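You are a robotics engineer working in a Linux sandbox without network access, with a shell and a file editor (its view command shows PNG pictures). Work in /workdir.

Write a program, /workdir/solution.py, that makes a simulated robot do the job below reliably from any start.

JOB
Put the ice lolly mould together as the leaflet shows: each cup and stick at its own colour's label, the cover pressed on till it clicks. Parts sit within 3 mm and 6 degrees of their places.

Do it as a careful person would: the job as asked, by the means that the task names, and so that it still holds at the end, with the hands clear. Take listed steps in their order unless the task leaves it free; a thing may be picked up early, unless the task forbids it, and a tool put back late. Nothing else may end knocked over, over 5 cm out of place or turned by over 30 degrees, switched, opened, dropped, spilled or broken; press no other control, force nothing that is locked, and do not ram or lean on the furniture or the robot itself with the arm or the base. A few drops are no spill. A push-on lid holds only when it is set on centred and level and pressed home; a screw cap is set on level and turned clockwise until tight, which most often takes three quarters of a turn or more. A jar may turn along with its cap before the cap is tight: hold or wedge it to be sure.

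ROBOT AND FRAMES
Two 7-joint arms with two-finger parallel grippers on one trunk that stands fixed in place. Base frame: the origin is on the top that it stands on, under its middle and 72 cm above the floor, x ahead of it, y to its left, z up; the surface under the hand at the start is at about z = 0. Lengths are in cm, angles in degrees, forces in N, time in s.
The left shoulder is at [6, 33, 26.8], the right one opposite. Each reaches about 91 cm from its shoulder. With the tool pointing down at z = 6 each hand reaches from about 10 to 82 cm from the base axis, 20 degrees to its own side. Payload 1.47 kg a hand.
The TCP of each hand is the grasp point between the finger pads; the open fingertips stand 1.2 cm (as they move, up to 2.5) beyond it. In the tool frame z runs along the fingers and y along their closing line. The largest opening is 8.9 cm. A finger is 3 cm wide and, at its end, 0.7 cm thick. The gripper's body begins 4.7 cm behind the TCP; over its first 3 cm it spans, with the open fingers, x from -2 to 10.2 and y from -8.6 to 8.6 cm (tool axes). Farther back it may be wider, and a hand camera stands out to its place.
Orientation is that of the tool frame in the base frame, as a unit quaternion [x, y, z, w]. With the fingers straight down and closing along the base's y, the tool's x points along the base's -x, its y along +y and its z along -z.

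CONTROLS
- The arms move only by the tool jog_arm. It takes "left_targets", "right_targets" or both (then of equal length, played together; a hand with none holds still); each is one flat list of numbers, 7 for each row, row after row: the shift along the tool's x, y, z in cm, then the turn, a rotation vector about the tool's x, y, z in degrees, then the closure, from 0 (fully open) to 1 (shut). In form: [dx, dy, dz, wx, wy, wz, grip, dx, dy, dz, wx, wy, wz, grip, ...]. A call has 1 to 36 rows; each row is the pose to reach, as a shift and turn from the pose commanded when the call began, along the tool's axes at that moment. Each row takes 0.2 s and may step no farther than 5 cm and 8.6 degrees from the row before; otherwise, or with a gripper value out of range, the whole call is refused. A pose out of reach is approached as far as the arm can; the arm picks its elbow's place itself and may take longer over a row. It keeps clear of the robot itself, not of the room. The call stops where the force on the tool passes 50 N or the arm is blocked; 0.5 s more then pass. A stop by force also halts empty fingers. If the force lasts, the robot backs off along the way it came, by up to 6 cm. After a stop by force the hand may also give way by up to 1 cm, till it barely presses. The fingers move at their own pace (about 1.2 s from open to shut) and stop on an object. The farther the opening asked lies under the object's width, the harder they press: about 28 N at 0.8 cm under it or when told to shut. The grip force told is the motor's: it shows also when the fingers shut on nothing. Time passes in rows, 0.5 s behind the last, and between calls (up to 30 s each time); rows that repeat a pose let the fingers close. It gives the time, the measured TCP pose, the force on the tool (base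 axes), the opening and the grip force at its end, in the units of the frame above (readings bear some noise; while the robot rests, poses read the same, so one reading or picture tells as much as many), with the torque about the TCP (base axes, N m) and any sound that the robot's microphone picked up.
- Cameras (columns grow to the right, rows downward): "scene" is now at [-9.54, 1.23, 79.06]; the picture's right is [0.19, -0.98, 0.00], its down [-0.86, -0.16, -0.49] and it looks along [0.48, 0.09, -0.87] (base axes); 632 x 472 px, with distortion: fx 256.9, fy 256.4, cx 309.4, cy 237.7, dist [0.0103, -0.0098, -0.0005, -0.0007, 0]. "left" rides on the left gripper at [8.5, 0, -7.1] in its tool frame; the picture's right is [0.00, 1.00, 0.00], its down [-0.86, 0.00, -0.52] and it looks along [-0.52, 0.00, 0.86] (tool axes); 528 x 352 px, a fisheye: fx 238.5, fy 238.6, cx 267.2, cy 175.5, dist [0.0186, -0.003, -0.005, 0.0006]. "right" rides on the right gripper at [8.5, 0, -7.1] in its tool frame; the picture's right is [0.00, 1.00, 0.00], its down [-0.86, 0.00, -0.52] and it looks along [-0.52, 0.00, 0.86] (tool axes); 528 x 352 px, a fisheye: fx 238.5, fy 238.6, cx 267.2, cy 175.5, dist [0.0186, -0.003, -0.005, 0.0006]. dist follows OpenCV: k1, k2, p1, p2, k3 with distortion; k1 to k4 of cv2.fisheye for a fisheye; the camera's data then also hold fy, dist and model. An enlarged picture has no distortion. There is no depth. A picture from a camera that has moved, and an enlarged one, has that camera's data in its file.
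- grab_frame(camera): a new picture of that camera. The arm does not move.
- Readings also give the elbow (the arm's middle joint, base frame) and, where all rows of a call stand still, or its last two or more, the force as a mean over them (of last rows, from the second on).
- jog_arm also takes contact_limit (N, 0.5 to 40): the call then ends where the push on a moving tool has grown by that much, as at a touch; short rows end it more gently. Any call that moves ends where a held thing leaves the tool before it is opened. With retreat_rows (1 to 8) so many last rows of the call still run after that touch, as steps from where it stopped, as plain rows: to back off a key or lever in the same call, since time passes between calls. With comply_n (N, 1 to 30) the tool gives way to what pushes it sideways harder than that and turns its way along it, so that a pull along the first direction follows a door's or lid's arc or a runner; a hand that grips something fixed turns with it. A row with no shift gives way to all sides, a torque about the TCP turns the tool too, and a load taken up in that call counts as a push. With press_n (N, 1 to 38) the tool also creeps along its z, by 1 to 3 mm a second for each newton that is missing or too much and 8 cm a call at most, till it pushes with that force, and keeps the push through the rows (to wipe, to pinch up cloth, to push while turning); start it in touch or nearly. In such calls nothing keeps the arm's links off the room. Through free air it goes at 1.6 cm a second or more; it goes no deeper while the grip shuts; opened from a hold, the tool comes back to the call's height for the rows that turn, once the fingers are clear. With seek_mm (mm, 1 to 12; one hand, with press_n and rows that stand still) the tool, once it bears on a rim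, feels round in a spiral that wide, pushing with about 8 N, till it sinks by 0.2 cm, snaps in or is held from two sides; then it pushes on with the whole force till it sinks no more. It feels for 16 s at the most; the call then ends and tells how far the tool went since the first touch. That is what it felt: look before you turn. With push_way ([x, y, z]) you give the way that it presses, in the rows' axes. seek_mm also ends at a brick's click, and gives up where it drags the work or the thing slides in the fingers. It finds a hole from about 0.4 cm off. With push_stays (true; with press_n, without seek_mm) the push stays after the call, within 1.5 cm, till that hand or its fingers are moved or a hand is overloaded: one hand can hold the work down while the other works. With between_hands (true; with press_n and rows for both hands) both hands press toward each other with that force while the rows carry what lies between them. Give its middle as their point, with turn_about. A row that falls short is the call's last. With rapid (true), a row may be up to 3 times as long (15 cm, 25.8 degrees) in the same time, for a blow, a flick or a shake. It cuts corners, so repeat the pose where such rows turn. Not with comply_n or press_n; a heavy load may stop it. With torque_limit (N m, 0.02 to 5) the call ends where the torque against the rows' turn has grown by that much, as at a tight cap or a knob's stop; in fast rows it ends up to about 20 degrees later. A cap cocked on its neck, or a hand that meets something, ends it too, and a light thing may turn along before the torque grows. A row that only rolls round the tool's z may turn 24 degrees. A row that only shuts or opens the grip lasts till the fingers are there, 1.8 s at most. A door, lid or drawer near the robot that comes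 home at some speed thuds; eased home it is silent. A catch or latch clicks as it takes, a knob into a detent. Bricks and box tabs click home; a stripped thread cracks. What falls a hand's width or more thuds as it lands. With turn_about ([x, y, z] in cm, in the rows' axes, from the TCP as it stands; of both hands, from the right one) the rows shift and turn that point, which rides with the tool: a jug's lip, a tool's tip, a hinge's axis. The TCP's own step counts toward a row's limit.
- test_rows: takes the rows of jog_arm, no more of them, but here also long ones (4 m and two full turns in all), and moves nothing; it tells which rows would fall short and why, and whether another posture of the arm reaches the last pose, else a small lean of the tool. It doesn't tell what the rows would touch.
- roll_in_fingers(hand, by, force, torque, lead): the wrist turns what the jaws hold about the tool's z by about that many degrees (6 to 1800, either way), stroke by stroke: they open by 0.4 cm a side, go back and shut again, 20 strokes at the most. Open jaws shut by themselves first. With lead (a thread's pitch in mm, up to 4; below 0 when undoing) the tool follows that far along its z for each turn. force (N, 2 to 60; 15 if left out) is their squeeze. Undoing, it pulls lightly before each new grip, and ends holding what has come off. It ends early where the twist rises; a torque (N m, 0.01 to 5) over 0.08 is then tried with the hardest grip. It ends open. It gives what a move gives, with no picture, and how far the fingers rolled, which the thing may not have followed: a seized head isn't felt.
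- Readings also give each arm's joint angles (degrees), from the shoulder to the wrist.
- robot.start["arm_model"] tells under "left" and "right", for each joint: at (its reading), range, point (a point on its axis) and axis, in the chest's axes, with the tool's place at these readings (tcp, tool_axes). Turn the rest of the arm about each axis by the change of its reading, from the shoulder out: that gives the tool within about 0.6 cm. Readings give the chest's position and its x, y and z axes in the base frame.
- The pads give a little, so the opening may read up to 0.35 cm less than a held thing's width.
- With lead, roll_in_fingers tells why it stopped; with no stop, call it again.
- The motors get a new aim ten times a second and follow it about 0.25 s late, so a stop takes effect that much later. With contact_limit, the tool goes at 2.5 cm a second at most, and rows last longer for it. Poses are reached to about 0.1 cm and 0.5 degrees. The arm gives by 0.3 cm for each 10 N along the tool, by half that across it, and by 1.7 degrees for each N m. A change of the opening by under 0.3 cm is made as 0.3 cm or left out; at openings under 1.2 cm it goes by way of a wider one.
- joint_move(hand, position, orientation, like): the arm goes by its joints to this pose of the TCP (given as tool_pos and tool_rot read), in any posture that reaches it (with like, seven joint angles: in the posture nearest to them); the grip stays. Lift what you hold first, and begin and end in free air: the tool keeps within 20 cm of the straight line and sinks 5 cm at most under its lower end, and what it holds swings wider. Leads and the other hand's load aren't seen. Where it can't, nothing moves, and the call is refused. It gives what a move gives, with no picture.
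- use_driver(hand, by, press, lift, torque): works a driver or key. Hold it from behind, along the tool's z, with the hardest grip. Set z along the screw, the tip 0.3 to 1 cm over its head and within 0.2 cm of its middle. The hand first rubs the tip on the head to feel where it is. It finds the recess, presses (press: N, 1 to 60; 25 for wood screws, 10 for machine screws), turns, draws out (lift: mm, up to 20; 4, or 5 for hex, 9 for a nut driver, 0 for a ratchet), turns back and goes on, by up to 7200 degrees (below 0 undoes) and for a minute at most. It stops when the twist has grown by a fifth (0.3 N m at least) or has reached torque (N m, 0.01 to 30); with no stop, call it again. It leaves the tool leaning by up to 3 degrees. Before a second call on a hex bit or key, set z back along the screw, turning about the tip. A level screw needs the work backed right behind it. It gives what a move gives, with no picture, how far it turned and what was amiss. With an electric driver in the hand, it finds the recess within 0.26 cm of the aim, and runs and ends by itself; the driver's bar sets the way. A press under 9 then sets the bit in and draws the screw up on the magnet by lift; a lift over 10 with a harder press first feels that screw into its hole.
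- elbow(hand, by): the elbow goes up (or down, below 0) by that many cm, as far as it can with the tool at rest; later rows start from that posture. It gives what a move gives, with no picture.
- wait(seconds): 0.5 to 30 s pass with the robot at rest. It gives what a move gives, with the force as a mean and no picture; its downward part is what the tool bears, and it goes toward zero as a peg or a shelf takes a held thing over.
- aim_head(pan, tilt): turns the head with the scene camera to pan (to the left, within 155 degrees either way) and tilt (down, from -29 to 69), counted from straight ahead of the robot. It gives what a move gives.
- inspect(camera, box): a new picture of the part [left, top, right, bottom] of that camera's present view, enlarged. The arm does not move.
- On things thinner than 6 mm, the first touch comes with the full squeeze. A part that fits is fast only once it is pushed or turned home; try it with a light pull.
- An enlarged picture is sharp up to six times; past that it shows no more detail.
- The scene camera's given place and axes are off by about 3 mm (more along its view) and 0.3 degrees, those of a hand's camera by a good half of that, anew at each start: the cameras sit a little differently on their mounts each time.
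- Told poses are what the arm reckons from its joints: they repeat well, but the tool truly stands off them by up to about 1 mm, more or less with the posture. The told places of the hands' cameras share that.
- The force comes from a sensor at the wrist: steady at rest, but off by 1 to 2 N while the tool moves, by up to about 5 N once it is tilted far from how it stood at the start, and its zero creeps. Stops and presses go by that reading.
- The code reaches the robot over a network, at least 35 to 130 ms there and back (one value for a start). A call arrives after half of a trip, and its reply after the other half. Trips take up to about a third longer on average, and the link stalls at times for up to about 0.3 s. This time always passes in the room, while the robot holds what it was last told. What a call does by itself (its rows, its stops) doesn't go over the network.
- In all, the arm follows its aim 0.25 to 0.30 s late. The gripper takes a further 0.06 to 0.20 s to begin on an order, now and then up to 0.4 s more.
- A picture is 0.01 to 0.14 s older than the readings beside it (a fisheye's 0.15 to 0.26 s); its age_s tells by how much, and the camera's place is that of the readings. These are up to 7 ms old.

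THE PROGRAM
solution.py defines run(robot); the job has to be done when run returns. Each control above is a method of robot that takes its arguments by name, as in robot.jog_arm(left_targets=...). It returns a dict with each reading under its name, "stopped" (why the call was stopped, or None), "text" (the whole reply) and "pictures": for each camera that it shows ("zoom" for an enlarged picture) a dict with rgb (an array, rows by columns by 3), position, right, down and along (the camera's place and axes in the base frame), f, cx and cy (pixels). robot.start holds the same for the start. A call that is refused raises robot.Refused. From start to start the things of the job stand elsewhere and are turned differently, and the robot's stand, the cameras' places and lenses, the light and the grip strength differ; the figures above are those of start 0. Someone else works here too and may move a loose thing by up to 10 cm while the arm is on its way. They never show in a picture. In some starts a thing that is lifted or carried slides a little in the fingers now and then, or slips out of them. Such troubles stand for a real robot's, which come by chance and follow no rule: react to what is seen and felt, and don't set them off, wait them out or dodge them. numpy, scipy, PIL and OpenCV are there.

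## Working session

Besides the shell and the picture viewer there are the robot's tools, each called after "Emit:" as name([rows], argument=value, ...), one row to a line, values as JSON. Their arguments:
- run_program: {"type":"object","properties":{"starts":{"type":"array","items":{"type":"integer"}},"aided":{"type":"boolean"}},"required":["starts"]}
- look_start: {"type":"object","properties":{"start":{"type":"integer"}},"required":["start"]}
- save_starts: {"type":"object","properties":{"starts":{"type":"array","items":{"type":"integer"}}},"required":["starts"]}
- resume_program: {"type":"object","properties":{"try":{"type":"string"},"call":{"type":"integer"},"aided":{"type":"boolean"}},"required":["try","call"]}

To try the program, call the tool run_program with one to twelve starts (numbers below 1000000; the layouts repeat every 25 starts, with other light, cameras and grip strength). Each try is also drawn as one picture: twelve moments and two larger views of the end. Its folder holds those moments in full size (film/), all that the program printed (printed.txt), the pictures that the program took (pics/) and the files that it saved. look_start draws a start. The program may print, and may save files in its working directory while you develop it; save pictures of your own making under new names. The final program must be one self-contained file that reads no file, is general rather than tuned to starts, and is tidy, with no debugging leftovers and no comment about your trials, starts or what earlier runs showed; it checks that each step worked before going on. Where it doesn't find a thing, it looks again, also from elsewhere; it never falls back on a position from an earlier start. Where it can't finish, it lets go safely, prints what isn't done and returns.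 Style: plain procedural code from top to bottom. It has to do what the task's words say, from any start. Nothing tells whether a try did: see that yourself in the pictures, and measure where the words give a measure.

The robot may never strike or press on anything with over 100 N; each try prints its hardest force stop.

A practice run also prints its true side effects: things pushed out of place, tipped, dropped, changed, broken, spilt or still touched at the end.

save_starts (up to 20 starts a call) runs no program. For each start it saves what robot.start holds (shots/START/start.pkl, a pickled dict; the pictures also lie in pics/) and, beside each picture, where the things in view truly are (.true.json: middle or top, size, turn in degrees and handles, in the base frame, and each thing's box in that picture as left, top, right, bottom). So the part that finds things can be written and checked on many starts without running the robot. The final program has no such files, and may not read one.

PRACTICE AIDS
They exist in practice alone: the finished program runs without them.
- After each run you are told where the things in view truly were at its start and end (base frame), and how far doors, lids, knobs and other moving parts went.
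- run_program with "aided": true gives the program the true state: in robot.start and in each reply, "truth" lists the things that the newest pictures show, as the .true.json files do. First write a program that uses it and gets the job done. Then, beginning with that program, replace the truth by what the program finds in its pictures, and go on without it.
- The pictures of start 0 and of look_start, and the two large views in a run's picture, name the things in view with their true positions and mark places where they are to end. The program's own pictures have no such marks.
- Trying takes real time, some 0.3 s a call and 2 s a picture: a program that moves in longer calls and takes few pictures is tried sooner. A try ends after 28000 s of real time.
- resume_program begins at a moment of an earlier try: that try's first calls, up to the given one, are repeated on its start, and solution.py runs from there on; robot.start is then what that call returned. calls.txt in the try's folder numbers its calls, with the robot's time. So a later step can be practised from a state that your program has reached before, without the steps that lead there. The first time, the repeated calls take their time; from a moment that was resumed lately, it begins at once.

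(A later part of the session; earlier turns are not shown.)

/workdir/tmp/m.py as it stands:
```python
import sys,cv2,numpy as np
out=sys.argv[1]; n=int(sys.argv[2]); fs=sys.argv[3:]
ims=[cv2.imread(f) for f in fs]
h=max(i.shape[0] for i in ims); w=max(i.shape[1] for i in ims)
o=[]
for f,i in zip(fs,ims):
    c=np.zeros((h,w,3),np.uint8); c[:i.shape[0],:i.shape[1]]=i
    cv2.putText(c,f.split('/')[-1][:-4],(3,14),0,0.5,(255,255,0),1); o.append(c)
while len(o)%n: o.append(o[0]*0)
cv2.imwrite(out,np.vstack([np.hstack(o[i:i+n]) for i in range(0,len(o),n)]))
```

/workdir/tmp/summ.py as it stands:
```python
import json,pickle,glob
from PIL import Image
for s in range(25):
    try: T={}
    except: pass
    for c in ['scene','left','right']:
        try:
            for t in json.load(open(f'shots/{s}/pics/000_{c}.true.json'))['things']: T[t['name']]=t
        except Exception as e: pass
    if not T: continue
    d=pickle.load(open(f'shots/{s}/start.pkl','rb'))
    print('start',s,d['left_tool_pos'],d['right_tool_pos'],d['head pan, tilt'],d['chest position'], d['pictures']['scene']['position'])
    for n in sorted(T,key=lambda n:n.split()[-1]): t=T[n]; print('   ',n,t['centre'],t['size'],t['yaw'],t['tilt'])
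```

```bash
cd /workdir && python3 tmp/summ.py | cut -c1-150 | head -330
```

```text
start 0 [37.26, 11.98, 33.35] [39.15, -24.57, 30.07] [10.7, 60.8] [0.01, -0.01, 26.82] [-9.54  1.23 79.06]
    lolly mould cover [16.4, 15.6, 1.0] [23.4, 5.6, 1.9] 89.0 0
    orange lolly cup [30.8, 51.3, 3.8] [3.3, 5.5, 7.6] 3.0 0
    green lolly cup [35.7, 40.4, 3.8] [3.3, 5.5, 7.6] 168.0 0
    purple lolly cup [26.6, 35.5, 3.8] [3.3, 5.5, 7.6] 107.0 0
    yellow lolly cup [48.7, 35.9, 3.8] [3.3, 5.5, 7.6] 180.0 0
    leaflet [64.3, 22.3, 13.3] [42.0, 19.3, 26.5] -89.0 0
    ice lolly rack [39.6, 9.4, 4.7] [24.0, 9.6, 9.4] -15.0 0
    wooden drying stand [49.4, -14.1, 2.9] [21.0, 8.0, 5.8] -85.0 0
    orange lolly stick [49.6, -16.6, 5.2] [2.8, 4.8, 9.2] -85.0 0
    green lolly stick [26.2, -8.2, 1.6] [2.8, 4.8, 9.2] 28.0 104
    purple lolly stick [50.0, -21.6, 5.2] [2.8, 4.8, 9.2] -85.0 0
    yellow lolly stick [49.2, -11.6, 5.2] [2.8, 4.8, 9.2] -85.0 0
start 1 [38.61, 6.62, 34.06] [45.99, -30.06, 26.64] [10.4, 61.8] [0.02, -0.01, 26.8] [-9.64  1.17 78.95]
    lolly mould cover [19.7, 9.5, 1.0] [23.4, 5.6, 1.9] 110.0 0
    orange lolly cup [35.3, 41.9, 3.8] [3.3, 5.5, 7.6] 11.0 0
    green lolly cup [43.6, 28.3, 3.8] [3.3, 5.5, 7.6] 158.0 0
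    purple lolly cup [26.0, 26.4, 3.8] [3.3, 5.5, 7.6] -37.0 0
    yellow lolly cup [39.4, 52.9, 3.8] [3.3, 5.5, 7.6] -43.0 0
    leaflet [62.3, 11.4, 13.3] [42.0, 19.3, 26.5] -91.0 0
    ice lolly rack [38.1, 9.7, 4.7] [24.0, 9.6, 9.4] 87.0 0
    wooden drying stand [37.2, -15.6, 2.9] [21.0, 8.0, 5.8] -83.0 0
    orange lolly stick [37.5, -18.1, 5.2] [2.8, 4.8, 9.2] -83.0 0
    green lolly stick [36.2, -8.1, 5.2] [2.8, 4.8, 9.2] -83.0 0
    purple lolly stick [50.5, -33.7, 1.6] [2.8, 4.8, 9.2] 53.0 104
    yellow lolly stick [36.8, -13.1, 5.2] [2.8, 4.8, 9.2] -83.0 0
start 2 [45.28, 9.45, 26.3] [32.44, -21.82, 37.13] [5.9, 60.3] [-0.01, 0.01, 26.79] [-9.41  0.69 79.12]
    lolly mould cover [19.8, 6.7, 1.0] [23.4, 5.6, 1.9] -65.0 0
    orange lolly cup [16.3, 24.8, 3.8] [3.3, 5.5, 7.6] -80.0 0
    green lolly cup [38.4, 28.6, 3.8] [3.3, 5.5, 7.6] 98.0 0
    purple lolly cup [24.3, 25.4, 3.8] [3.3, 5.5, 7.6] 32.0 0
    yellow lolly cup [54.6, 34.5, 3.8] [3.3, 5.5, 7.6] -114.0 0
    leaflet [64.4, 5.4, 13.3] [42.0, 19.3, 26.5] -90.0 0
    ice lolly rack [44.8, 11.4, 4.7] [24.0, 9.6, 9.4] -85.0 0
    wooden drying stand [45.4, -20.8, 2.9] [21.0, 8.0, 5.8] -104.0 0
    orange lolly stick [44.8, -23.2, 5.2] [2.8, 4.8, 9.2] -104.0 0
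    green lolly stick [33.6, -9.3, 1.6] [2.8, 4.8, 9.2] 100.0 104
    purple lolly stick [43.6, -28.1, 5.2] [2.8, 4.8, 9.2] -104.0 0
    yellow lolly stick [46.1, -18.4, 5.2] [2.8, 4.8, 9.2] -104.0 0
start 3 [36.6, 13.85, 31.87] [38.69, -25.39, 33.93] [17.2, 55.2] [0.0, -0.01, 26.81] [-9.13  2.13 79.74]
    lolly mould cover [30.9, 6.1, 1.0] [23.4, 5.6, 1.9] 88.0 0
    orange lolly cup [36.7, 56.6, 3.8] [3.3, 5.5, 7.6] 42.0 0
    green lolly cup [33.2, 25.5, 3.8] [3.3, 5.5, 7.6] 77.0 0
    purple lolly cup [28.8, 37.9, 3.8] [3.3, 5.5, 7.6] -179.0 0
    yellow lolly cup [54.6, 42.2, 3.8] [3.3, 5.5, 7.6] -30.0 0
    leaflet [63.9, 14.0, 13.3] [42.0, 19.3, 26.5] -89.0 0
    ice lolly rack [45.0, 13.9, 4.7] [24.0, 9.6, 9.4] 97.0 0
    wooden drying stand [44.2, -15.3, 2.9] [21.0, 8.0, 5.8] -106.0 0
    orange lolly stick [43.6, -17.7, 5.2] [2.8, 4.8, 9.2] -106.0 0
    green lolly stick [46.3, -8.1, 5.2] [2.8, 4.8, 9.2] -106.0 0
    purple lolly stick [42.2, -22.5, 5.2] [2.8, 4.8, 9.2] -106.0 0
    yellow lolly stick [44.9, -12.9, 5.2] [2.8, 4.8, 9.2] -106.0 0
start 4 [35.61, 16.3, 37.06] [35.53, -16.53, 35.93] [11.6, 62.8] [0.0, -0.01, 26.82] [-9.79  1.27 78.83]
    lolly mould cover [15.2, 10.5, 1.0] [23.4, 5.6, 1.9] -114.0 0
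    orange lolly cup [24.7, 31.9, 3.8] [3.3, 5.5, 7.6] 154.0 0
    green lolly cup [49.0, 19.3, 3.8] [3.3, 5.5, 7.6] -160.0 0
    purple lolly cup [34.1, 39.0, 3.8] [3.3, 5.5, 7.6] 14.0 0
    yellow lolly cup [47.8, 37.3, 3.8] [3.3, 5.5, 7.6] 91.0 0
    leaflet [63.9, 15.9, 13.3] [42.0, 19.3, 26.5] -89.0 0
    ice lolly rack [37.4, 20.0, 4.7] [24.0, 9.6, 9.4] -80.0 0
    wooden drying stand [45.9, -11.8, 2.9] [21.0, 8.0, 5.8] -90.0 0
    orange lolly stick [45.9, -14.3, 5.2] [2.8, 4.8, 9.2] -90.0 0
    green lolly stick [45.8, -4.3, 5.2] [2.8, 4.8, 9.2] -90.0 0
    purple lolly stick [45.9, -19.3, 5.2] [2.8, 4.8, 9.2] -90.0 0
    yellow lolly stick [45.9, -9.3, 5.2] [2.8, 4.8, 9.2] -90.0 0
start 5 [43.62, 15.37, 27.21] [37.56, -27.06, 29.86] [5.4, 60.9] [-0.01, -0.0, 26.78] [-9.47  0.62 79.04]
    lolly mould cover [18.7, 16.4, 1.0] [23.4, 5.6, 1.9] 97.0 0
    orange lolly cup [22.5, 40.1, 3.8] [3.3, 5.5, 7.6] 54.0 0
    green lolly cup [47.9, 37.2, 3.8] [3.3, 5.5, 7.6] -70.0 0
    purple lolly cup [47.1, 28.5, 3.8] [3.3, 5.5, 7.6] -71.0 0
    yellow lolly cup [31.2, 47.1, 3.8] [3.3, 5.5, 7.6] 115.0 0
    leaflet [64.0, 13.8, 13.3] [42.0, 19.3, 26.5] -88.0 0
    ice lolly rack [36.0, 12.8, 4.7] [24.0, 9.6, 9.4] -97.0 0
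    wooden drying stand [39.5, -12.0, 2.9] [21.0, 8.0, 5.8] -90.0 0
    orange lolly stick [39.5, -14.5, 5.2] [2.8, 4.8, 9.2] -90.0 0
    green lolly stick [39.5, -4.5, 5.2] [2.8, 4.8, 9.2] -90.0 0
    purple lolly stick [34.3, -32.1, 1.6] [2.8, 4.8, 9.2] 151.0 104
    yellow lolly stick [39.5, -9.5, 5.2] [2.8, 4.8, 9.2] -90.0 0
start 6 [46.25, -0.69, 29.11] [25.41, -38.62, 32.97] [1.4, 66.8] [0.0, -0.0, 26.79] [-10.15   0.14  78.42]
    lolly mould cover [14.8, 20.6, 1.0] [23.4, 5.6, 1.9] 38.0 0
    orange lolly cup [42.8, 30.9, 3.8] [3.3, 5.5, 7.6] -103.0 0
    green lolly cup [42.6, 7.3, 3.8] [3.3, 5.5, 7.6] 42.0 0
    purple lolly cup [36.3, 22.5, 3.8] [3.3, 5.5, 7.6] -175.0 0
    yellow lolly cup [47.2, 19.7, 3.8] [3.3, 5.5, 7.6] 41.0 0
    leaflet [45.7, -15.1, 13.3] [42.0, 19.3, 26.5] -136.0 0
    ice lolly rack [28.4, -8.1, 4.7] [24.0, 9.6, 9.4] -137.0 0
    wooden drying stand [6.2, -12.1, 2.9] [21.0, 8.0, 5.8] -139.0 0
    orange lolly stick [4.3, -13.7, 5.2] [2.8, 4.8, 9.2] -139.0 0
    green lolly stick [11.9, -7.2, 5.2] [2.8, 4.8, 9.2] -139.0 0
    yellow lolly stick [8.1, -10.5, 5.2] [2.8, 4.8, 9.2] -139.0 0
start 7 [43.13, 16.84, 29.82] [41.07, -21.16, 29.17] [7.0, 61.2] [0.0, 0.01, 26.78] [-9.53  0.8  79.02]
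    lolly mould cover [17.8, 16.9, 1.0] [23.4, 5.6, 1.9] 80.0 0
    orange lolly cup [42.1, 43.1, 3.8] [3.3, 5.5, 7.6] -72.0 0
    green lolly cup [46.4, 27.7, 3.8] [3.3, 5.5, 7.6] 163.0 0
    purple lolly cup [32.9, 34.7, 3.8] [3.3, 5.5, 7.6] -25.0 0
    yellow lolly cup [42.5, 51.5, 3.8] [3.3, 5.5, 7.6] 133.0 0
    leaflet [61.9, 18.6, 13.3] [42.0, 19.3, 26.5] -90.0 0
    ice lolly rack [36.5, 16.3, 4.7] [24.0, 9.6, 9.4] 89.0 0
    wooden drying stand [38.2, -10.9, 2.9] [21.0, 8.0, 5.8] -59.0 0
    orange lolly stick [39.5, -13.0, 5.2] [2.8, 4.8, 9.2] -59.0 0
    green lolly stick [34.4, -4.4, 5.2] [2.8, 4.8, 9.2] -59.0 0
    purple lolly stick [33.0, -29.8, 1.6] [2.8, 4.8, 9.2] 68.0 104
    yellow lolly stick [36.9, -8.7, 5.2] [2.8, 4.8, 9.2] -59.0 0
start 8 [36.72, 13.66, 32.64] [36.05, -15.24, 36.78] [14.8, 58.2] [-0.01, -0.0, 26.79] [-9.36  1.76 79.36]
    lolly mould cover [21.5, 24.2, 1.0] [23.4, 5.6, 1.9] 85.0 0
    orange lolly cup [27.2, 44.8, 3.8] [3.3, 5.5, 7.6] 24.0 0
    green lolly cup [49.0, 28.9, 3.8] [3.3, 5.5, 7.6] 141.0 0
    purple lolly cup [38.0, 37.6, 3.8] [3.3, 5.5, 7.6] -105.0 0
    yellow lolly cup [35.9, 47.6, 3.8] [3.3, 5.5, 7.6] 79.0 0
    leaflet [64.3, 17.7, 13.3] [42.0, 19.3, 26.5] -88.0 0
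    ice lolly rack [39.5, 17.0, 4.7] [24.0, 9.6, 9.4] -90.0 0
    wooden drying stand [43.5, -14.3, 2.9] [21.0, 8.0, 5.8] -84.0 0
    orange lolly stick [43.8, -16.8, 5.2] [2.8, 4.8, 9.2] -84.0 0
    green lolly stick [38.4, 1.4, 1.6] [2.8, 4.8, 9.2] 0.0 104
    purple lolly stick [44.3, -21.7, 5.2] [2.8, 4.8, 9.2] -84.0 0
    yellow lolly stick [43.3, -11.8, 5.2] [2.8, 4.8, 9.2] -84.0 0
start 9 [31.64, -5.11, 37.1] [42.95, -47.46, 27.05] [1.2, 62.5] [0.01, 0.0, 26.81] [-9.63  0.14 78.87]
    lolly mould cover [21.8, 1.2, 1.0] [23.4, 5.6, 1.9] -139.0 0
    orange lolly cup [23.7, 35.1, 3.8] [3.3, 5.5, 7.6] 21.0 0
    green lolly cup [41.8, 16.9, 3.8] [3.3, 5.5, 7.6] 77.0 0
    purple lolly cup [27.3, 22.0, 3.8] [3.3, 5.5, 7.6] -64.0 0
    yellow lolly cup [42.7, 30.3, 3.8] [3.3, 5.5, 7.6] 169.0 0
    leaflet [62.5, -10.8, 13.3] [42.0, 19.3, 26.5] -83.0 0
    ice lolly rack [41.3, -3.4, 4.7] [24.0, 9.6, 9.4] -88.0 0
    wooden drying stand [42.4, -33.4, 2.9] [21.0, 8.0, 5.8] -76.0 0
    orange lolly stick [43.0, -35.8, 5.2] [2.8, 4.8, 9.2] -76.0 0
    green lolly stick [40.7, -26.1, 5.2] [2.8, 4.8, 9.2] -76.0 0
    purple lolly stick [24.9, -36.3, 1.6] [2.8, 4.8, 9.2] -111.0 104
    yellow lolly stick [41.8, -31.0, 5.2] [2.8, 4.8, 9.2] -76.0 0
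start 10 [36.92, 13.1, 33.04] [36.24, -14.81, 33.99] [14.0, 62.2] [0.0, 0.0, 26.79] [-9.78  1.55 78.9 ]
    lolly mould cover [19.3, 17.5, 1.0] [23.4, 5.6, 1.9] 146.0 0
    orange lolly cup [31.3, 49.3, 3.8] [3.3, 5.5, 7.6] 110.0 0
    green lolly cup [44.0, 39.2, 3.8] [3.3, 5.5, 7.6] 48.0 0
    purple lolly cup [29.1, 30.5, 3.8] [3.3, 5.5, 7.6] -83.0 0
    yellow lolly cup [44.8, 55.0, 3.8] [3.3, 5.5, 7.6] 126.0 0
    leaflet [61.6, 24.5, 13.3] [42.0, 19.3, 26.5] -84.0 0
    ice lolly rack [42.2, 20.6, 4.7] [24.0, 9.6, 9.4] -92.0 0
    wooden drying stand [43.0, -14.7, 2.9] [21.0, 8.0, 5.8] -64.0 0
    orange lolly stick [44.1, -16.9, 5.2] [2.8, 4.8, 9.2] -64.0 0
    green lolly stick [39.8, -7.9, 5.2] [2.8, 4.8, 9.2] -64.0 0
    purple lolly stick [46.3, -21.4, 5.2] [2.8, 4.8, 9.2] -64.0 0
    yellow lolly stick [41.9, -12.4, 5.2] [2.8, 4.8, 9.2] -64.0 0
start 11 [36.99, 13.07, 33.74] [33.66, -20.0, 34.78] [15.4, 58.5] [-0.01, 0.0, 26.8] [-9.41  1.82 79.33]
    lolly mould cover [23.8, 9.9, 1.0] [23.4, 5.6, 1.9] -98.0 0
    orange lolly cup [25.8, 33.5, 3.8] [3.3, 5.5, 7.6] 148.0 0
    green lolly cup [47.2, 38.4, 3.8] [3.3, 5.5, 7.6] -77.0 0
    purple lolly cup [36.7, 36.1, 3.8] [3.3, 5.5, 7.6] -174.0 0
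    yellow lolly cup [32.0, 61.1, 3.8] [3.3, 5.5, 7.6] -71.0 0
    leaflet [63.9, 17.0, 13.3] [42.0, 19.3, 26.5] -90.0 0
    ice lolly rack [42.1, 14.8, 4.7] [24.0, 9.6, 9.4] 123.0 0
    wooden drying stand [42.7, -10.8, 2.9] [21.0, 8.0, 5.8] -107.0 0
    orange lolly stick [42.0, -13.2, 5.2] [2.8, 4.8, 9.2] -107.0 0
    green lolly stick [45.0, -3.7, 5.2] [2.8, 4.8, 9.2] -107.0 0
    purple lolly stick [53.9, -28.8, 1.6] [2.8, 4.8, 9.2] 50.0 104
    yellow lolly stick [43.5, -8.4, 5.2] [2.8, 4.8, 9.2] -107.0 0
start 12 [38.93, 3.26, 30.94] [35.77, -29.4, 37.01] [4.7, 62.8] [0.0, 0.0, 26.8] [-9.69  0.52 78.84]
    lolly mould cover [18.5, 5.5, 1.0] [23.4, 5.6, 1.9] -63.0 0
    orange lolly cup [23.1, 27.7, 3.8] [3.3, 5.5, 7.6] -177.0 0
    green lolly cup [47.0, 19.9, 3.8] [3.3, 5.5, 7.6] -112.0 0
    purple lolly cup [35.1, 29.0, 3.8] [3.3, 5.5, 7.6] 79.0 0
    yellow lolly cup [39.1, 39.3, 3.8] [3.3, 5.5, 7.6] -93.0 0
    leaflet [63.9, 7.0, 13.3] [42.0, 19.3, 26.5] -90.0 0
    ice lolly rack [39.7, 3.2, 4.7] [24.0, 9.6, 9.4] 91.0 0
    wooden drying stand [39.5, -21.9, 2.9] [21.0, 8.0, 5.8] -111.0 0
    orange lolly stick [38.6, -24.3, 5.2] [2.8, 4.8, 9.2] -111.0 0
    green lolly stick [42.3, -14.9, 5.2] [2.8, 4.8, 9.2] -111.0 0
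    purple lolly stick [36.8, -28.9, 5.2] [2.8, 4.8, 9.2] -111.0 0
    yellow lolly stick [40.4, -19.6, 5.2] [2.8, 4.8, 9.2] -111.0 0
start 13 [45.37, -9.1, 26.53] [33.69, -46.93, 37.08] [-4.2, 57.4] [-0.01, -0.0, 26.82] [-9.06 -0.5  79.47]
    lolly mould cover [27.3, 2.8, 1.0] [23.4, 5.6, 1.9] -87.0 0
    orange lolly cup [44.2, 34.8, 3.8] [3.3, 5.5, 7.6] 49.0 0
    green lolly cup [37.7, 17.9, 3.8] [3.3, 5.5, 7.6] -8.0 0
    purple lolly cup [23.3, 19.9, 3.8] [3.3, 5.5, 7.6] 143.0 0
    yellow lolly cup [62.0, 28.8, 3.8] [3.3, 5.5, 7.6] 164.0 0
    leaflet [58.8, 2.2, 13.3] [42.0, 19.3, 26.5] -92.0 0
    ice lolly rack [40.1, -3.5, 4.7] [24.0, 9.6, 9.4] -99.0 0
    wooden drying stand [33.9, -30.8, 2.9] [21.0, 8.0, 5.8] -127.0 0
    orange lolly stick [32.4, -32.8, 5.2] [2.8, 4.8, 9.2] -127.0 0
    green lolly stick [38.4, -24.8, 5.2] [2.8, 4.8, 9.2] -127.0 0
    purple lolly stick [32.9, -46.9, 1.6] [2.8, 4.8, 9.2] -89.0 104
    yellow lolly stick [35.4, -28.8, 5.2] [2.8, 4.8, 9.2] -127.0 0
start 14 [38.45, -7.5, 31.45] [40.44, -46.59, 32.53] [-14.8, 58.4] [-0.01, 0.01, 26.8] [-9.38 -1.75 79.34]
    lolly mould cover [24.9, -9.4, 1.0] [23.4, 5.6, 1.9] -92.0 0
    orange lolly cup [29.7, 8.5, 3.8] [3.3, 5.5, 7.6] -98.0 0
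    green lolly cup [61.5, 12.3, 3.8] [3.3, 5.5, 7.6] -14.0 0
    purple lolly cup [37.8, 9.9, 3.8] [3.3, 5.5, 7.6] -65.0 0
    yellow lolly cup [54.2, 24.8, 3.8] [3.3, 5.5, 7.6] 126.0 0
    leaflet [60.6, -23.7, 13.3] [42.0, 19.3, 26.5] -89.0 0
    ice lolly rack [42.1, -16.5, 4.7] [24.0, 9.6, 9.4] -88.0 0
    wooden drying stand [36.3, -45.0, 2.9] [21.0, 8.0, 5.8] -60.0 0
    orange lolly stick [37.5, -47.2, 5.2] [2.8, 4.8, 9.2] -60.0 0
    green lolly stick [32.6, -38.5, 5.2] [2.8, 4.8, 9.2] -60.0 0
    purple lolly stick [40.0, -51.5, 5.2] [2.8, 4.8, 9.2] -60.0 0
    yellow lolly stick [35.1, -42.9, 5.2] [2.8, 4.8, 9.2] -60.0 0
start 15 [36.37, 14.47, 33.93] [35.74, -15.94, 33.9] [13.2, 60.8] [-0.0, -0.0, 26.79] [-9.6   1.51 79.06]
    lolly mould cover [18.0, 19.1, 1.0] [23.4, 5.6, 1.9] 7.0 0
    orange lolly cup [41.8, 52.4, 3.8] [3.3, 5.5, 7.6] 169.0 0
    green lolly cup [41.2, 36.4, 3.8] [3.3, 5.5, 7.6] 160.0 0
    purple lolly cup [26.9, 30.0, 3.8] [3.3, 5.5, 7.6] -30.0 0
    yellow lolly cup [51.6, 49.4, 3.8] [3.3, 5.5, 7.6] -124.0 0
    leaflet [62.6, 23.7, 13.3] [42.0, 19.3, 26.5] -91.0 0
    ice lolly rack [41.6, 15.4, 4.7] [24.0, 9.6, 9.4] -92.0 0
    wooden drying stand [49.3, -12.8, 2.9] [21.0, 8.0, 5.8] -116.0 0
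    orange lolly stick [48.2, -15.0, 5.2] [2.8, 4.8, 9.2] -116.0 0
    green lolly stick [52.6, -6.1, 5.2] [2.8, 4.8, 9.2] -116.0 0
    purple lolly stick [45.9, -19.5, 5.2] [2.8, 4.8, 9.2] -116.0 0
    yellow lolly stick [50.4, -10.6, 5.2] [2.8, 4.8, 9.2] -116.0 0
start 16 [37.88, 10.24, 34.23] [38.18, -26.08, 29.67] [7.4, 62.4] [0.01, 0.01, 26.8] [-9.67  0.83 78.88]
    lolly mould cover [20.8, 3.8, 1.0] [23.4, 5.6, 1.9] -155.0 0
    orange lolly cup [38.6, 50.4, 3.8] [3.3, 5.5, 7.6] -137.0 0
    green lolly cup [29.6, 26.7, 3.8] [3.3, 5.5, 7.6] 144.0 0
    purple lolly cup [36.1, 37.2, 3.8] [3.3, 5.5, 7.6] 66.0 0
    yellow lolly cup [48.5, 32.6, 3.8] [3.3, 5.5, 7.6] -43.0 0
    leaflet [64.6, 8.6, 13.3] [42.0, 19.3, 26.5] -89.0 0
    ice lolly rack [42.9, 9.2, 4.7] [24.0, 9.6, 9.4] 105.0 0
    wooden drying stand [39.5, -17.0, 2.9] [21.0, 8.0, 5.8] -90.0 0
    orange lolly stick [39.5, -19.5, 5.2] [2.8, 4.8, 9.2] -90.0 0
    green lolly stick [39.5, -9.5, 5.2] [2.8, 4.8, 9.2] -90.0 0
    purple lolly stick [33.0, -32.2, 1.6] [2.8, 4.8, 9.2] -171.0 104
    yellow lolly stick [39.5, -14.5, 5.2] [2.8, 4.8, 9.2] -90.0 0
start 17 [52.78, 3.6, 28.59] [46.27, -41.63, 29.05] [4.8, 61.8] [0.01, 0.0, 26.8] [-9.56  0.54 78.96]
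    lolly mould cover [19.8, 10.4, 1.0] [23.4, 5.6, 1.9] 56.0 0
    orange lolly cup [46.0, 45.0, 3.8] [3.3, 5.5, 7.6] 121.0 0
    green lolly cup [46.2, 25.0, 3.8] [3.3, 5.5, 7.6] 151.0 0
    purple lolly cup [28.3, 31.1, 3.8] [3.3, 5.5, 7.6] -162.0 0
    yellow lolly cup [52.0, 33.8, 3.8] [3.3, 5.5, 7.6] 104.0 0
    leaflet [64.4, 5.5, 13.3] [42.0, 19.3, 26.5] -89.0 0
    ice lolly rack [35.1, 8.9, 4.7] [24.0, 9.6, 9.4] -90.0 0
    wooden drying stand [41.2, -20.2, 2.9] [21.0, 8.0, 5.8] -74.0 0
    orange lolly stick [41.8, -22.6, 5.2] [2.8, 4.8, 9.2] -74.0 0
    green lolly stick [39.1, -13.0, 5.2] [2.8, 4.8, 9.2] -74.0 0
    purple lolly stick [53.6, -35.3, 1.6] [2.8, 4.8, 9.2] -3.0 104
    yellow lolly stick [40.5, -17.8, 5.2] [2.8, 4.8, 9.2] -74.0 0
start 18 [37.47, 11.4, 35.13] [35.05, -17.4, 34.44] [14.7, 63.0] [0.01, -0.0, 26.8] [-9.9   1.61 78.81]
    lolly mould cover [19.2, 11.8, 1.0] [23.4, 5.6, 1.9] -49.0 0
    orange lolly cup [23.3, 47.0, 3.8] [3.3, 5.5, 7.6] 139.0 0
    green lolly cup [30.2, 29.3, 3.8] [3.3, 5.5, 7.6] -141.0 0
    purple lolly cup [22.7, 37.6, 3.8] [3.3, 5.5, 7.6] -5.0 0
    yellow lolly cup [38.3, 43.8, 3.8] [3.3, 5.5, 7.6] -109.0 0
    leaflet [58.3, 8.3, 13.3] [42.0, 19.3, 26.5] -90.0 0
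    ice lolly rack [41.0, 14.7, 4.7] [24.0, 9.6, 9.4] 90.0 0
    wooden drying stand [40.9, -11.3, 2.9] [21.0, 8.0, 5.8] -83.0 0
    orange lolly stick [41.3, -13.8, 5.2] [2.8, 4.8, 9.2] -83.0 0
    green lolly stick [40.0, -3.9, 5.2] [2.8, 4.8, 9.2] -83.0 0
    purple lolly stick [41.9, -18.8, 5.2] [2.8, 4.8, 9.2] -83.0 0
    yellow lolly stick [40.6, -8.8, 5.2] [2.8, 4.8, 9.2] -83.0 0
start 19 [38.38, -7.75, 31.39] [38.43, -51.28, 33.78] [-2.6, 62.6] [0.0, 0.01, 26.81] [-9.64 -0.28 78.86]
    lolly mould cover [17.5, -9.2, 1.0] [23.4, 5.6, 1.9] 78.0 0
    orange lolly cup [37.2, 25.6, 3.8] [3.3, 5.5, 7.6] -107.0 0
    green lolly cup [44.8, 14.1, 3.8] [3.3, 5.5, 7.6] 108.0 0
    purple lolly cup [20.7, 11.1, 3.8] [3.3, 5.5, 7.6] 92.0 0
    yellow lolly cup [30.6, 36.6, 3.8] [3.3, 5.5, 7.6] -121.0 0
    leaflet [64.5, -1.3, 13.3] [42.0, 19.3, 26.5] -90.0 0
    ice lolly rack [39.2, -4.5, 4.7] [24.0, 9.6, 9.4] 87.0 0
    wooden drying stand [44.4, -31.3, 2.9] [21.0, 8.0, 5.8] -70.0 0
    orange lolly stick [31.7, -32.1, 1.6] [2.8, 4.8, 9.2] 173.0 104
    green lolly stick [41.9, -24.2, 5.2] [2.8, 4.8, 9.2] -70.0 0
    purple lolly stick [45.5, -52.6, 1.6] [2.8, 4.8, 9.2] -5.0 104
    yellow lolly stick [43.6, -28.9, 5.2] [2.8, 4.8, 9.2] -70.0 0
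start 20 [38.84, -5.16, 33.29] [35.87, -53.09, 32.04] [-4.8, 59.3] [-0.01, 0.01, 26.8] [-9.28 -0.55 79.24]
    lolly mould cover [23.8, -7.4, 1.0] [23.4, 5.6, 1.9] -85.0 0
    orange lolly cup [23.8, 28.8, 3.8] [3.3, 5.5, 7.6] -148.0 0
    green lolly cup [41.3, 17.5, 3.8] [3.3, 5.5, 7.6] -168.0 0
    purple lolly cup [33.7, 21.5, 3.8] [3.3, 5.5, 7.6] -130.0 0
    yellow lolly cup [52.5, 28.6, 3.8] [3.3, 5.5, 7.6] -107.0 0
    leaflet [58.7, -13.1, 13.3] [42.0, 19.3, 26.5] -96.0 0
    ice lolly rack [39.4, -3.3, 4.7] [24.0, 9.6, 9.4] -88.0 0
    wooden drying stand [37.0, -30.2, 2.9] [21.0, 8.0, 5.8] -109.0 0
    orange lolly stick [36.1, -32.5, 5.2] [2.8, 4.8, 9.2] -109.0 0
    green lolly stick [39.4, -23.1, 5.2] [2.8, 4.8, 9.2] -109.0 0
    purple lolly stick [36.8, -46.3, 1.6] [2.8, 4.8, 9.2] -176.0 104
    yellow lolly stick [37.8, -27.8, 5.2] [2.8, 4.8, 9.2] -109.0 0
start 21 [36.1, 15.12, 32.38] [42.6, -17.97, 28.43] [10.6, 61.7] [-0.01, 0.01, 26.81] [-9.64  1.19 78.96]
    lolly mould cover [19.1, 13.7, 1.0] [23.4, 5.6, 1.9] 140.0 0
    orange lolly cup [24.7, 49.6, 3.8] [3.3, 5.5, 7.6] -167.0 0
    green lolly cup [37.1, 35.8, 3.8] [3.3, 5.5, 7.6] -86.0 0
    purple lolly cup [36.8, 43.8, 3.8] [3.3, 5.5, 7.6] 68.0 0
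    yellow lolly cup [51.2, 49.2, 3.8] [3.3, 5.5, 7.6] 130.0 0
    leaflet [64.6, 18.4, 13.3] [42.0, 19.3, 26.5] -90.0 0
    ice lolly rack [40.4, 15.0, 4.7] [24.0, 9.6, 9.4] -93.0 0
    wooden drying stand [37.7, -10.7, 2.9] [21.0, 8.0, 5.8] -68.0 0
    orange lolly stick [38.7, -13.0, 5.2] [2.8, 4.8, 9.2] -68.0 0
    green lolly stick [34.9, -3.8, 5.2] [2.8, 4.8, 9.2] -68.0 0
    purple lolly stick [50.3, -27.4, 1.6] [2.8, 4.8, 9.2] -137.0 104
    yellow lolly stick [36.8, -8.4, 5.2] [2.8, 4.8, 9.2] -68.0 0
start 22 [38.4, -7.55, 35.16] [34.09, -44.31, 37.04] [-0.5, 64.3] [-0.01, -0.0, 26.78] [-9.850e+00 -5.000e-02  7.868e+01]
    lolly mould cover [18.6, 1.9, 1.0] [23.4, 5.6, 1.9] -160.0 0
    orange lolly cup [27.8, 23.4, 3.8] [3.3, 5.5, 7.6] 32.0 0
    green lolly cup [37.5, 12.8, 3.8] [3.3, 5.5, 7.6] -47.0 0
    purple lolly cup [23.0, 16.2, 3.8] [3.3, 5.5, 7.6] 97.0 0
    yellow lolly cup [40.4, 29.7, 3.8] [3.3, 5.5, 7.6] 27.0 0
    leaflet [62.7, -9.1, 13.3] [42.0, 19.3, 26.5] -89.0 0
    ice lolly rack [42.2, -6.2, 4.7] [24.0, 9.6, 9.4] -90.0 0
    wooden drying stand [39.8, -33.8, 2.9] [21.0, 8.0, 5.8] -92.0 0
    orange lolly stick [23.5, -35.1, 1.6] [2.8, 4.8, 9.2] 150.0 104
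    green lolly stick [40.1, -26.4, 5.2] [2.8, 4.8, 9.2] -92.0 0
    purple lolly stick [39.6, -41.3, 5.2] [2.8, 4.8, 9.2] -92.0 0
    yellow lolly stick [39.9, -31.3, 5.2] [2.8, 4.8, 9.2] -92.0 0
start 23 [37.3, 11.99, 34.01] [33.2, -20.86, 37.09] [1.9, 61.8] [-0.01, -0.01, 26.81] [-9.54  0.21 78.96]
    lolly mould cover [19.8, 14.2, 1.0] [23.4, 5.6, 1.9] -110.0 0
    orange lolly cup [27.4, 40.8, 3.8] [3.3, 5.5, 7.6] -75.0 0
    green lolly cup [49.5, 24.8, 3.8] [3.3, 5.5, 7.6] -21.0 0
    purple lolly cup [24.7, 30.9, 3.8] [3.3, 5.5, 7.6] 91.0 0
    yellow lolly cup [48.7, 46.7, 3.8] [3.3, 5.5, 7.6] 12.0 0
    leaflet [63.9, 17.0, 13.3] [42.0, 19.3, 26.5] -90.0 0
    ice lolly rack [39.9, 18.0, 4.7] [24.0, 9.6, 9.4] -92.0 0
    wooden drying stand [38.8, -9.4, 2.9] [21.0, 8.0, 5.8] -82.0 0
    orange lolly stick [39.1, -11.9, 5.2] [2.8, 4.8, 9.2] -82.0 0
    green lolly stick [37.8, -2.0, 5.2] [2.8, 4.8, 9.2] -82.0 0
    purple lolly stick [33.5, -28.5, 1.6] [2.8, 4.8, 9.2] 38.0 104
    yellow lolly stick [38.4, -6.9, 5.2] [2.8, 4.8, 9.2] -82.0 0
start 24 [38.9, 4.67, 27.87] [40.76, -36.76, 26.76] [2.6, 59.5] [-0.0, 0.0, 26.81] [-9.29  0.31 79.21]
    lolly mould cover [19.1, 13.6, 1.0] [23.4, 5.6, 1.9] -103.0 0
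    orange lolly cup [36.6, 36.9, 3.8] [3.3, 5.5, 7.6] -56.0 0
    green lolly cup [43.2, 28.8, 3.8] [3.3, 5.5, 7.6] 65.0 0
    purple lolly cup [31.2, 25.9, 3.8] [3.3, 5.5, 7.6] -96.0 0
    yellow lolly cup [59.2, 36.4, 3.8] [3.3, 5.5, 7.6] -82.0 0
    leaflet [63.9, 7.0, 13.3] [42.0, 19.3, 26.5] -90.0 0
    ice lolly rack [41.8, 7.2, 4.7] [24.0, 9.6, 9.4] -81.0 0
    wooden drying stand [41.4, -19.6, 2.9] [21.0, 8.0, 5.8] -100.0 0
    orange lolly stick [40.9, -22.1, 5.2] [2.8, 4.8, 9.2] -100.0 0
    green lolly stick [42.6, -12.3, 5.2] [2.8, 4.8, 9.2] -100.0 0
    purple lolly stick [29.8, -35.9, 1.6] [2.8, 4.8, 9.2] -172.0 104
    yellow lolly stick [41.8, -17.2, 5.2] [2.8, 4.8, 9.2] -100.0 0
```

View /workdir/start0/pics/000_scene.png

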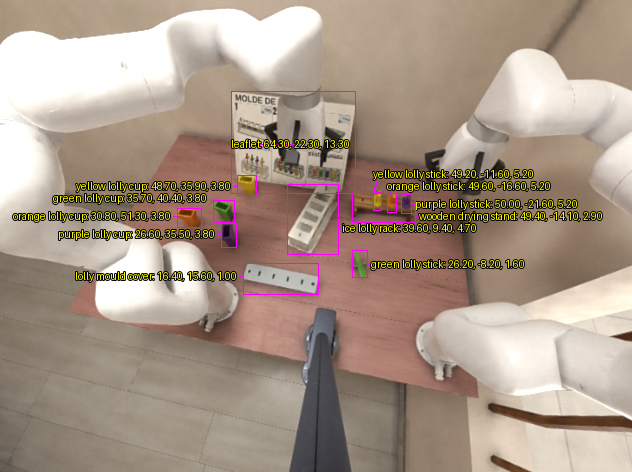

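```bash
cd /workdir && ls shots/1 shots/1/pics runs/006_start0/pics runs/006_start6/pics runs/005_start0/pics && python3 tmp/m.py tmp/a.png 3 $(for s in 1 6 9 13 14 18 19 20 24; do echo shots/$s/pics/000_scene.png; done)
```

```text
runs/005_start0/pics:
000_left.json
000_left.png
000_right.json
000_right.png
000_scene.json
000_scene.png
002_zoom.json
002_zoom.png
004_zoom.json
004_zoom.png
007_zoom.json
007_zoom.png
009_zoom.json
009_zoom.png
011_zoom.json
011_zoom.png
014_zoom.json
014_zoom.png
016_zoom.json
016_zoom.png
019_zoom.json
019_zoom.png
023_zoom.json
023_zoom.png
025_zoom.json
025_zoom.png
027_zoom.json
027_zoom.png
030_zoom.json
030_zoom.png
032_zoom.json
032_zoom.png
036_zoom.json
036_zoom.png
038_zoom.json
038_zoom.png
040_zoom.json
040_zoom.png
042_zoom.json
042_zoom.png
044_zoom.json
044_zoom.png
047_zoom.json
047_zoom.png
049_zoom.json
049_zoom.png
051_zoom.json
051_zoom.png
054_zoom.json
054_zoom.png
056_zoom.json
056_zoom.png
058_zoom.json
058_zoom.png
061_zoom.json
061_zoom.png

runs/006_start0/pics:
000_left.json
000_left.png
000_right.json
000_right.png
000_scene.json
000_scene.png
002_scene.json
002_scene.png
004_scene.json
004_scene.png
006_scene.json
006_scene.png
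008_scene.json
008_scene.png
010_scene.json
010_scene.png
012_scene.json
012_scene.png
014_scene.json
014_scene.png
016_scene.json
016_scene.png

runs/006_start6/pics:
000_left.json
000_left.png
000_right.json
000_right.png
000_scene.json
000_scene.png
002_scene.json
002_scene.png
004_scene.json
004_scene.png
006_scene.json
006_scene.png
008_scene.json
008_scene.png
010_scene.json
010_scene.png
012_scene.json
012_scene.png
014_scene.json
014_scene.png
016_scene.json
016_scene.png

shots/1:
pics
start.pkl

shots/1/pics:
000_left.json
000_left.png
000_left.true.json
000_right.json
000_right.png
000_right.true.json
000_scene.json
000_scene.png
000_scene.true.json
```

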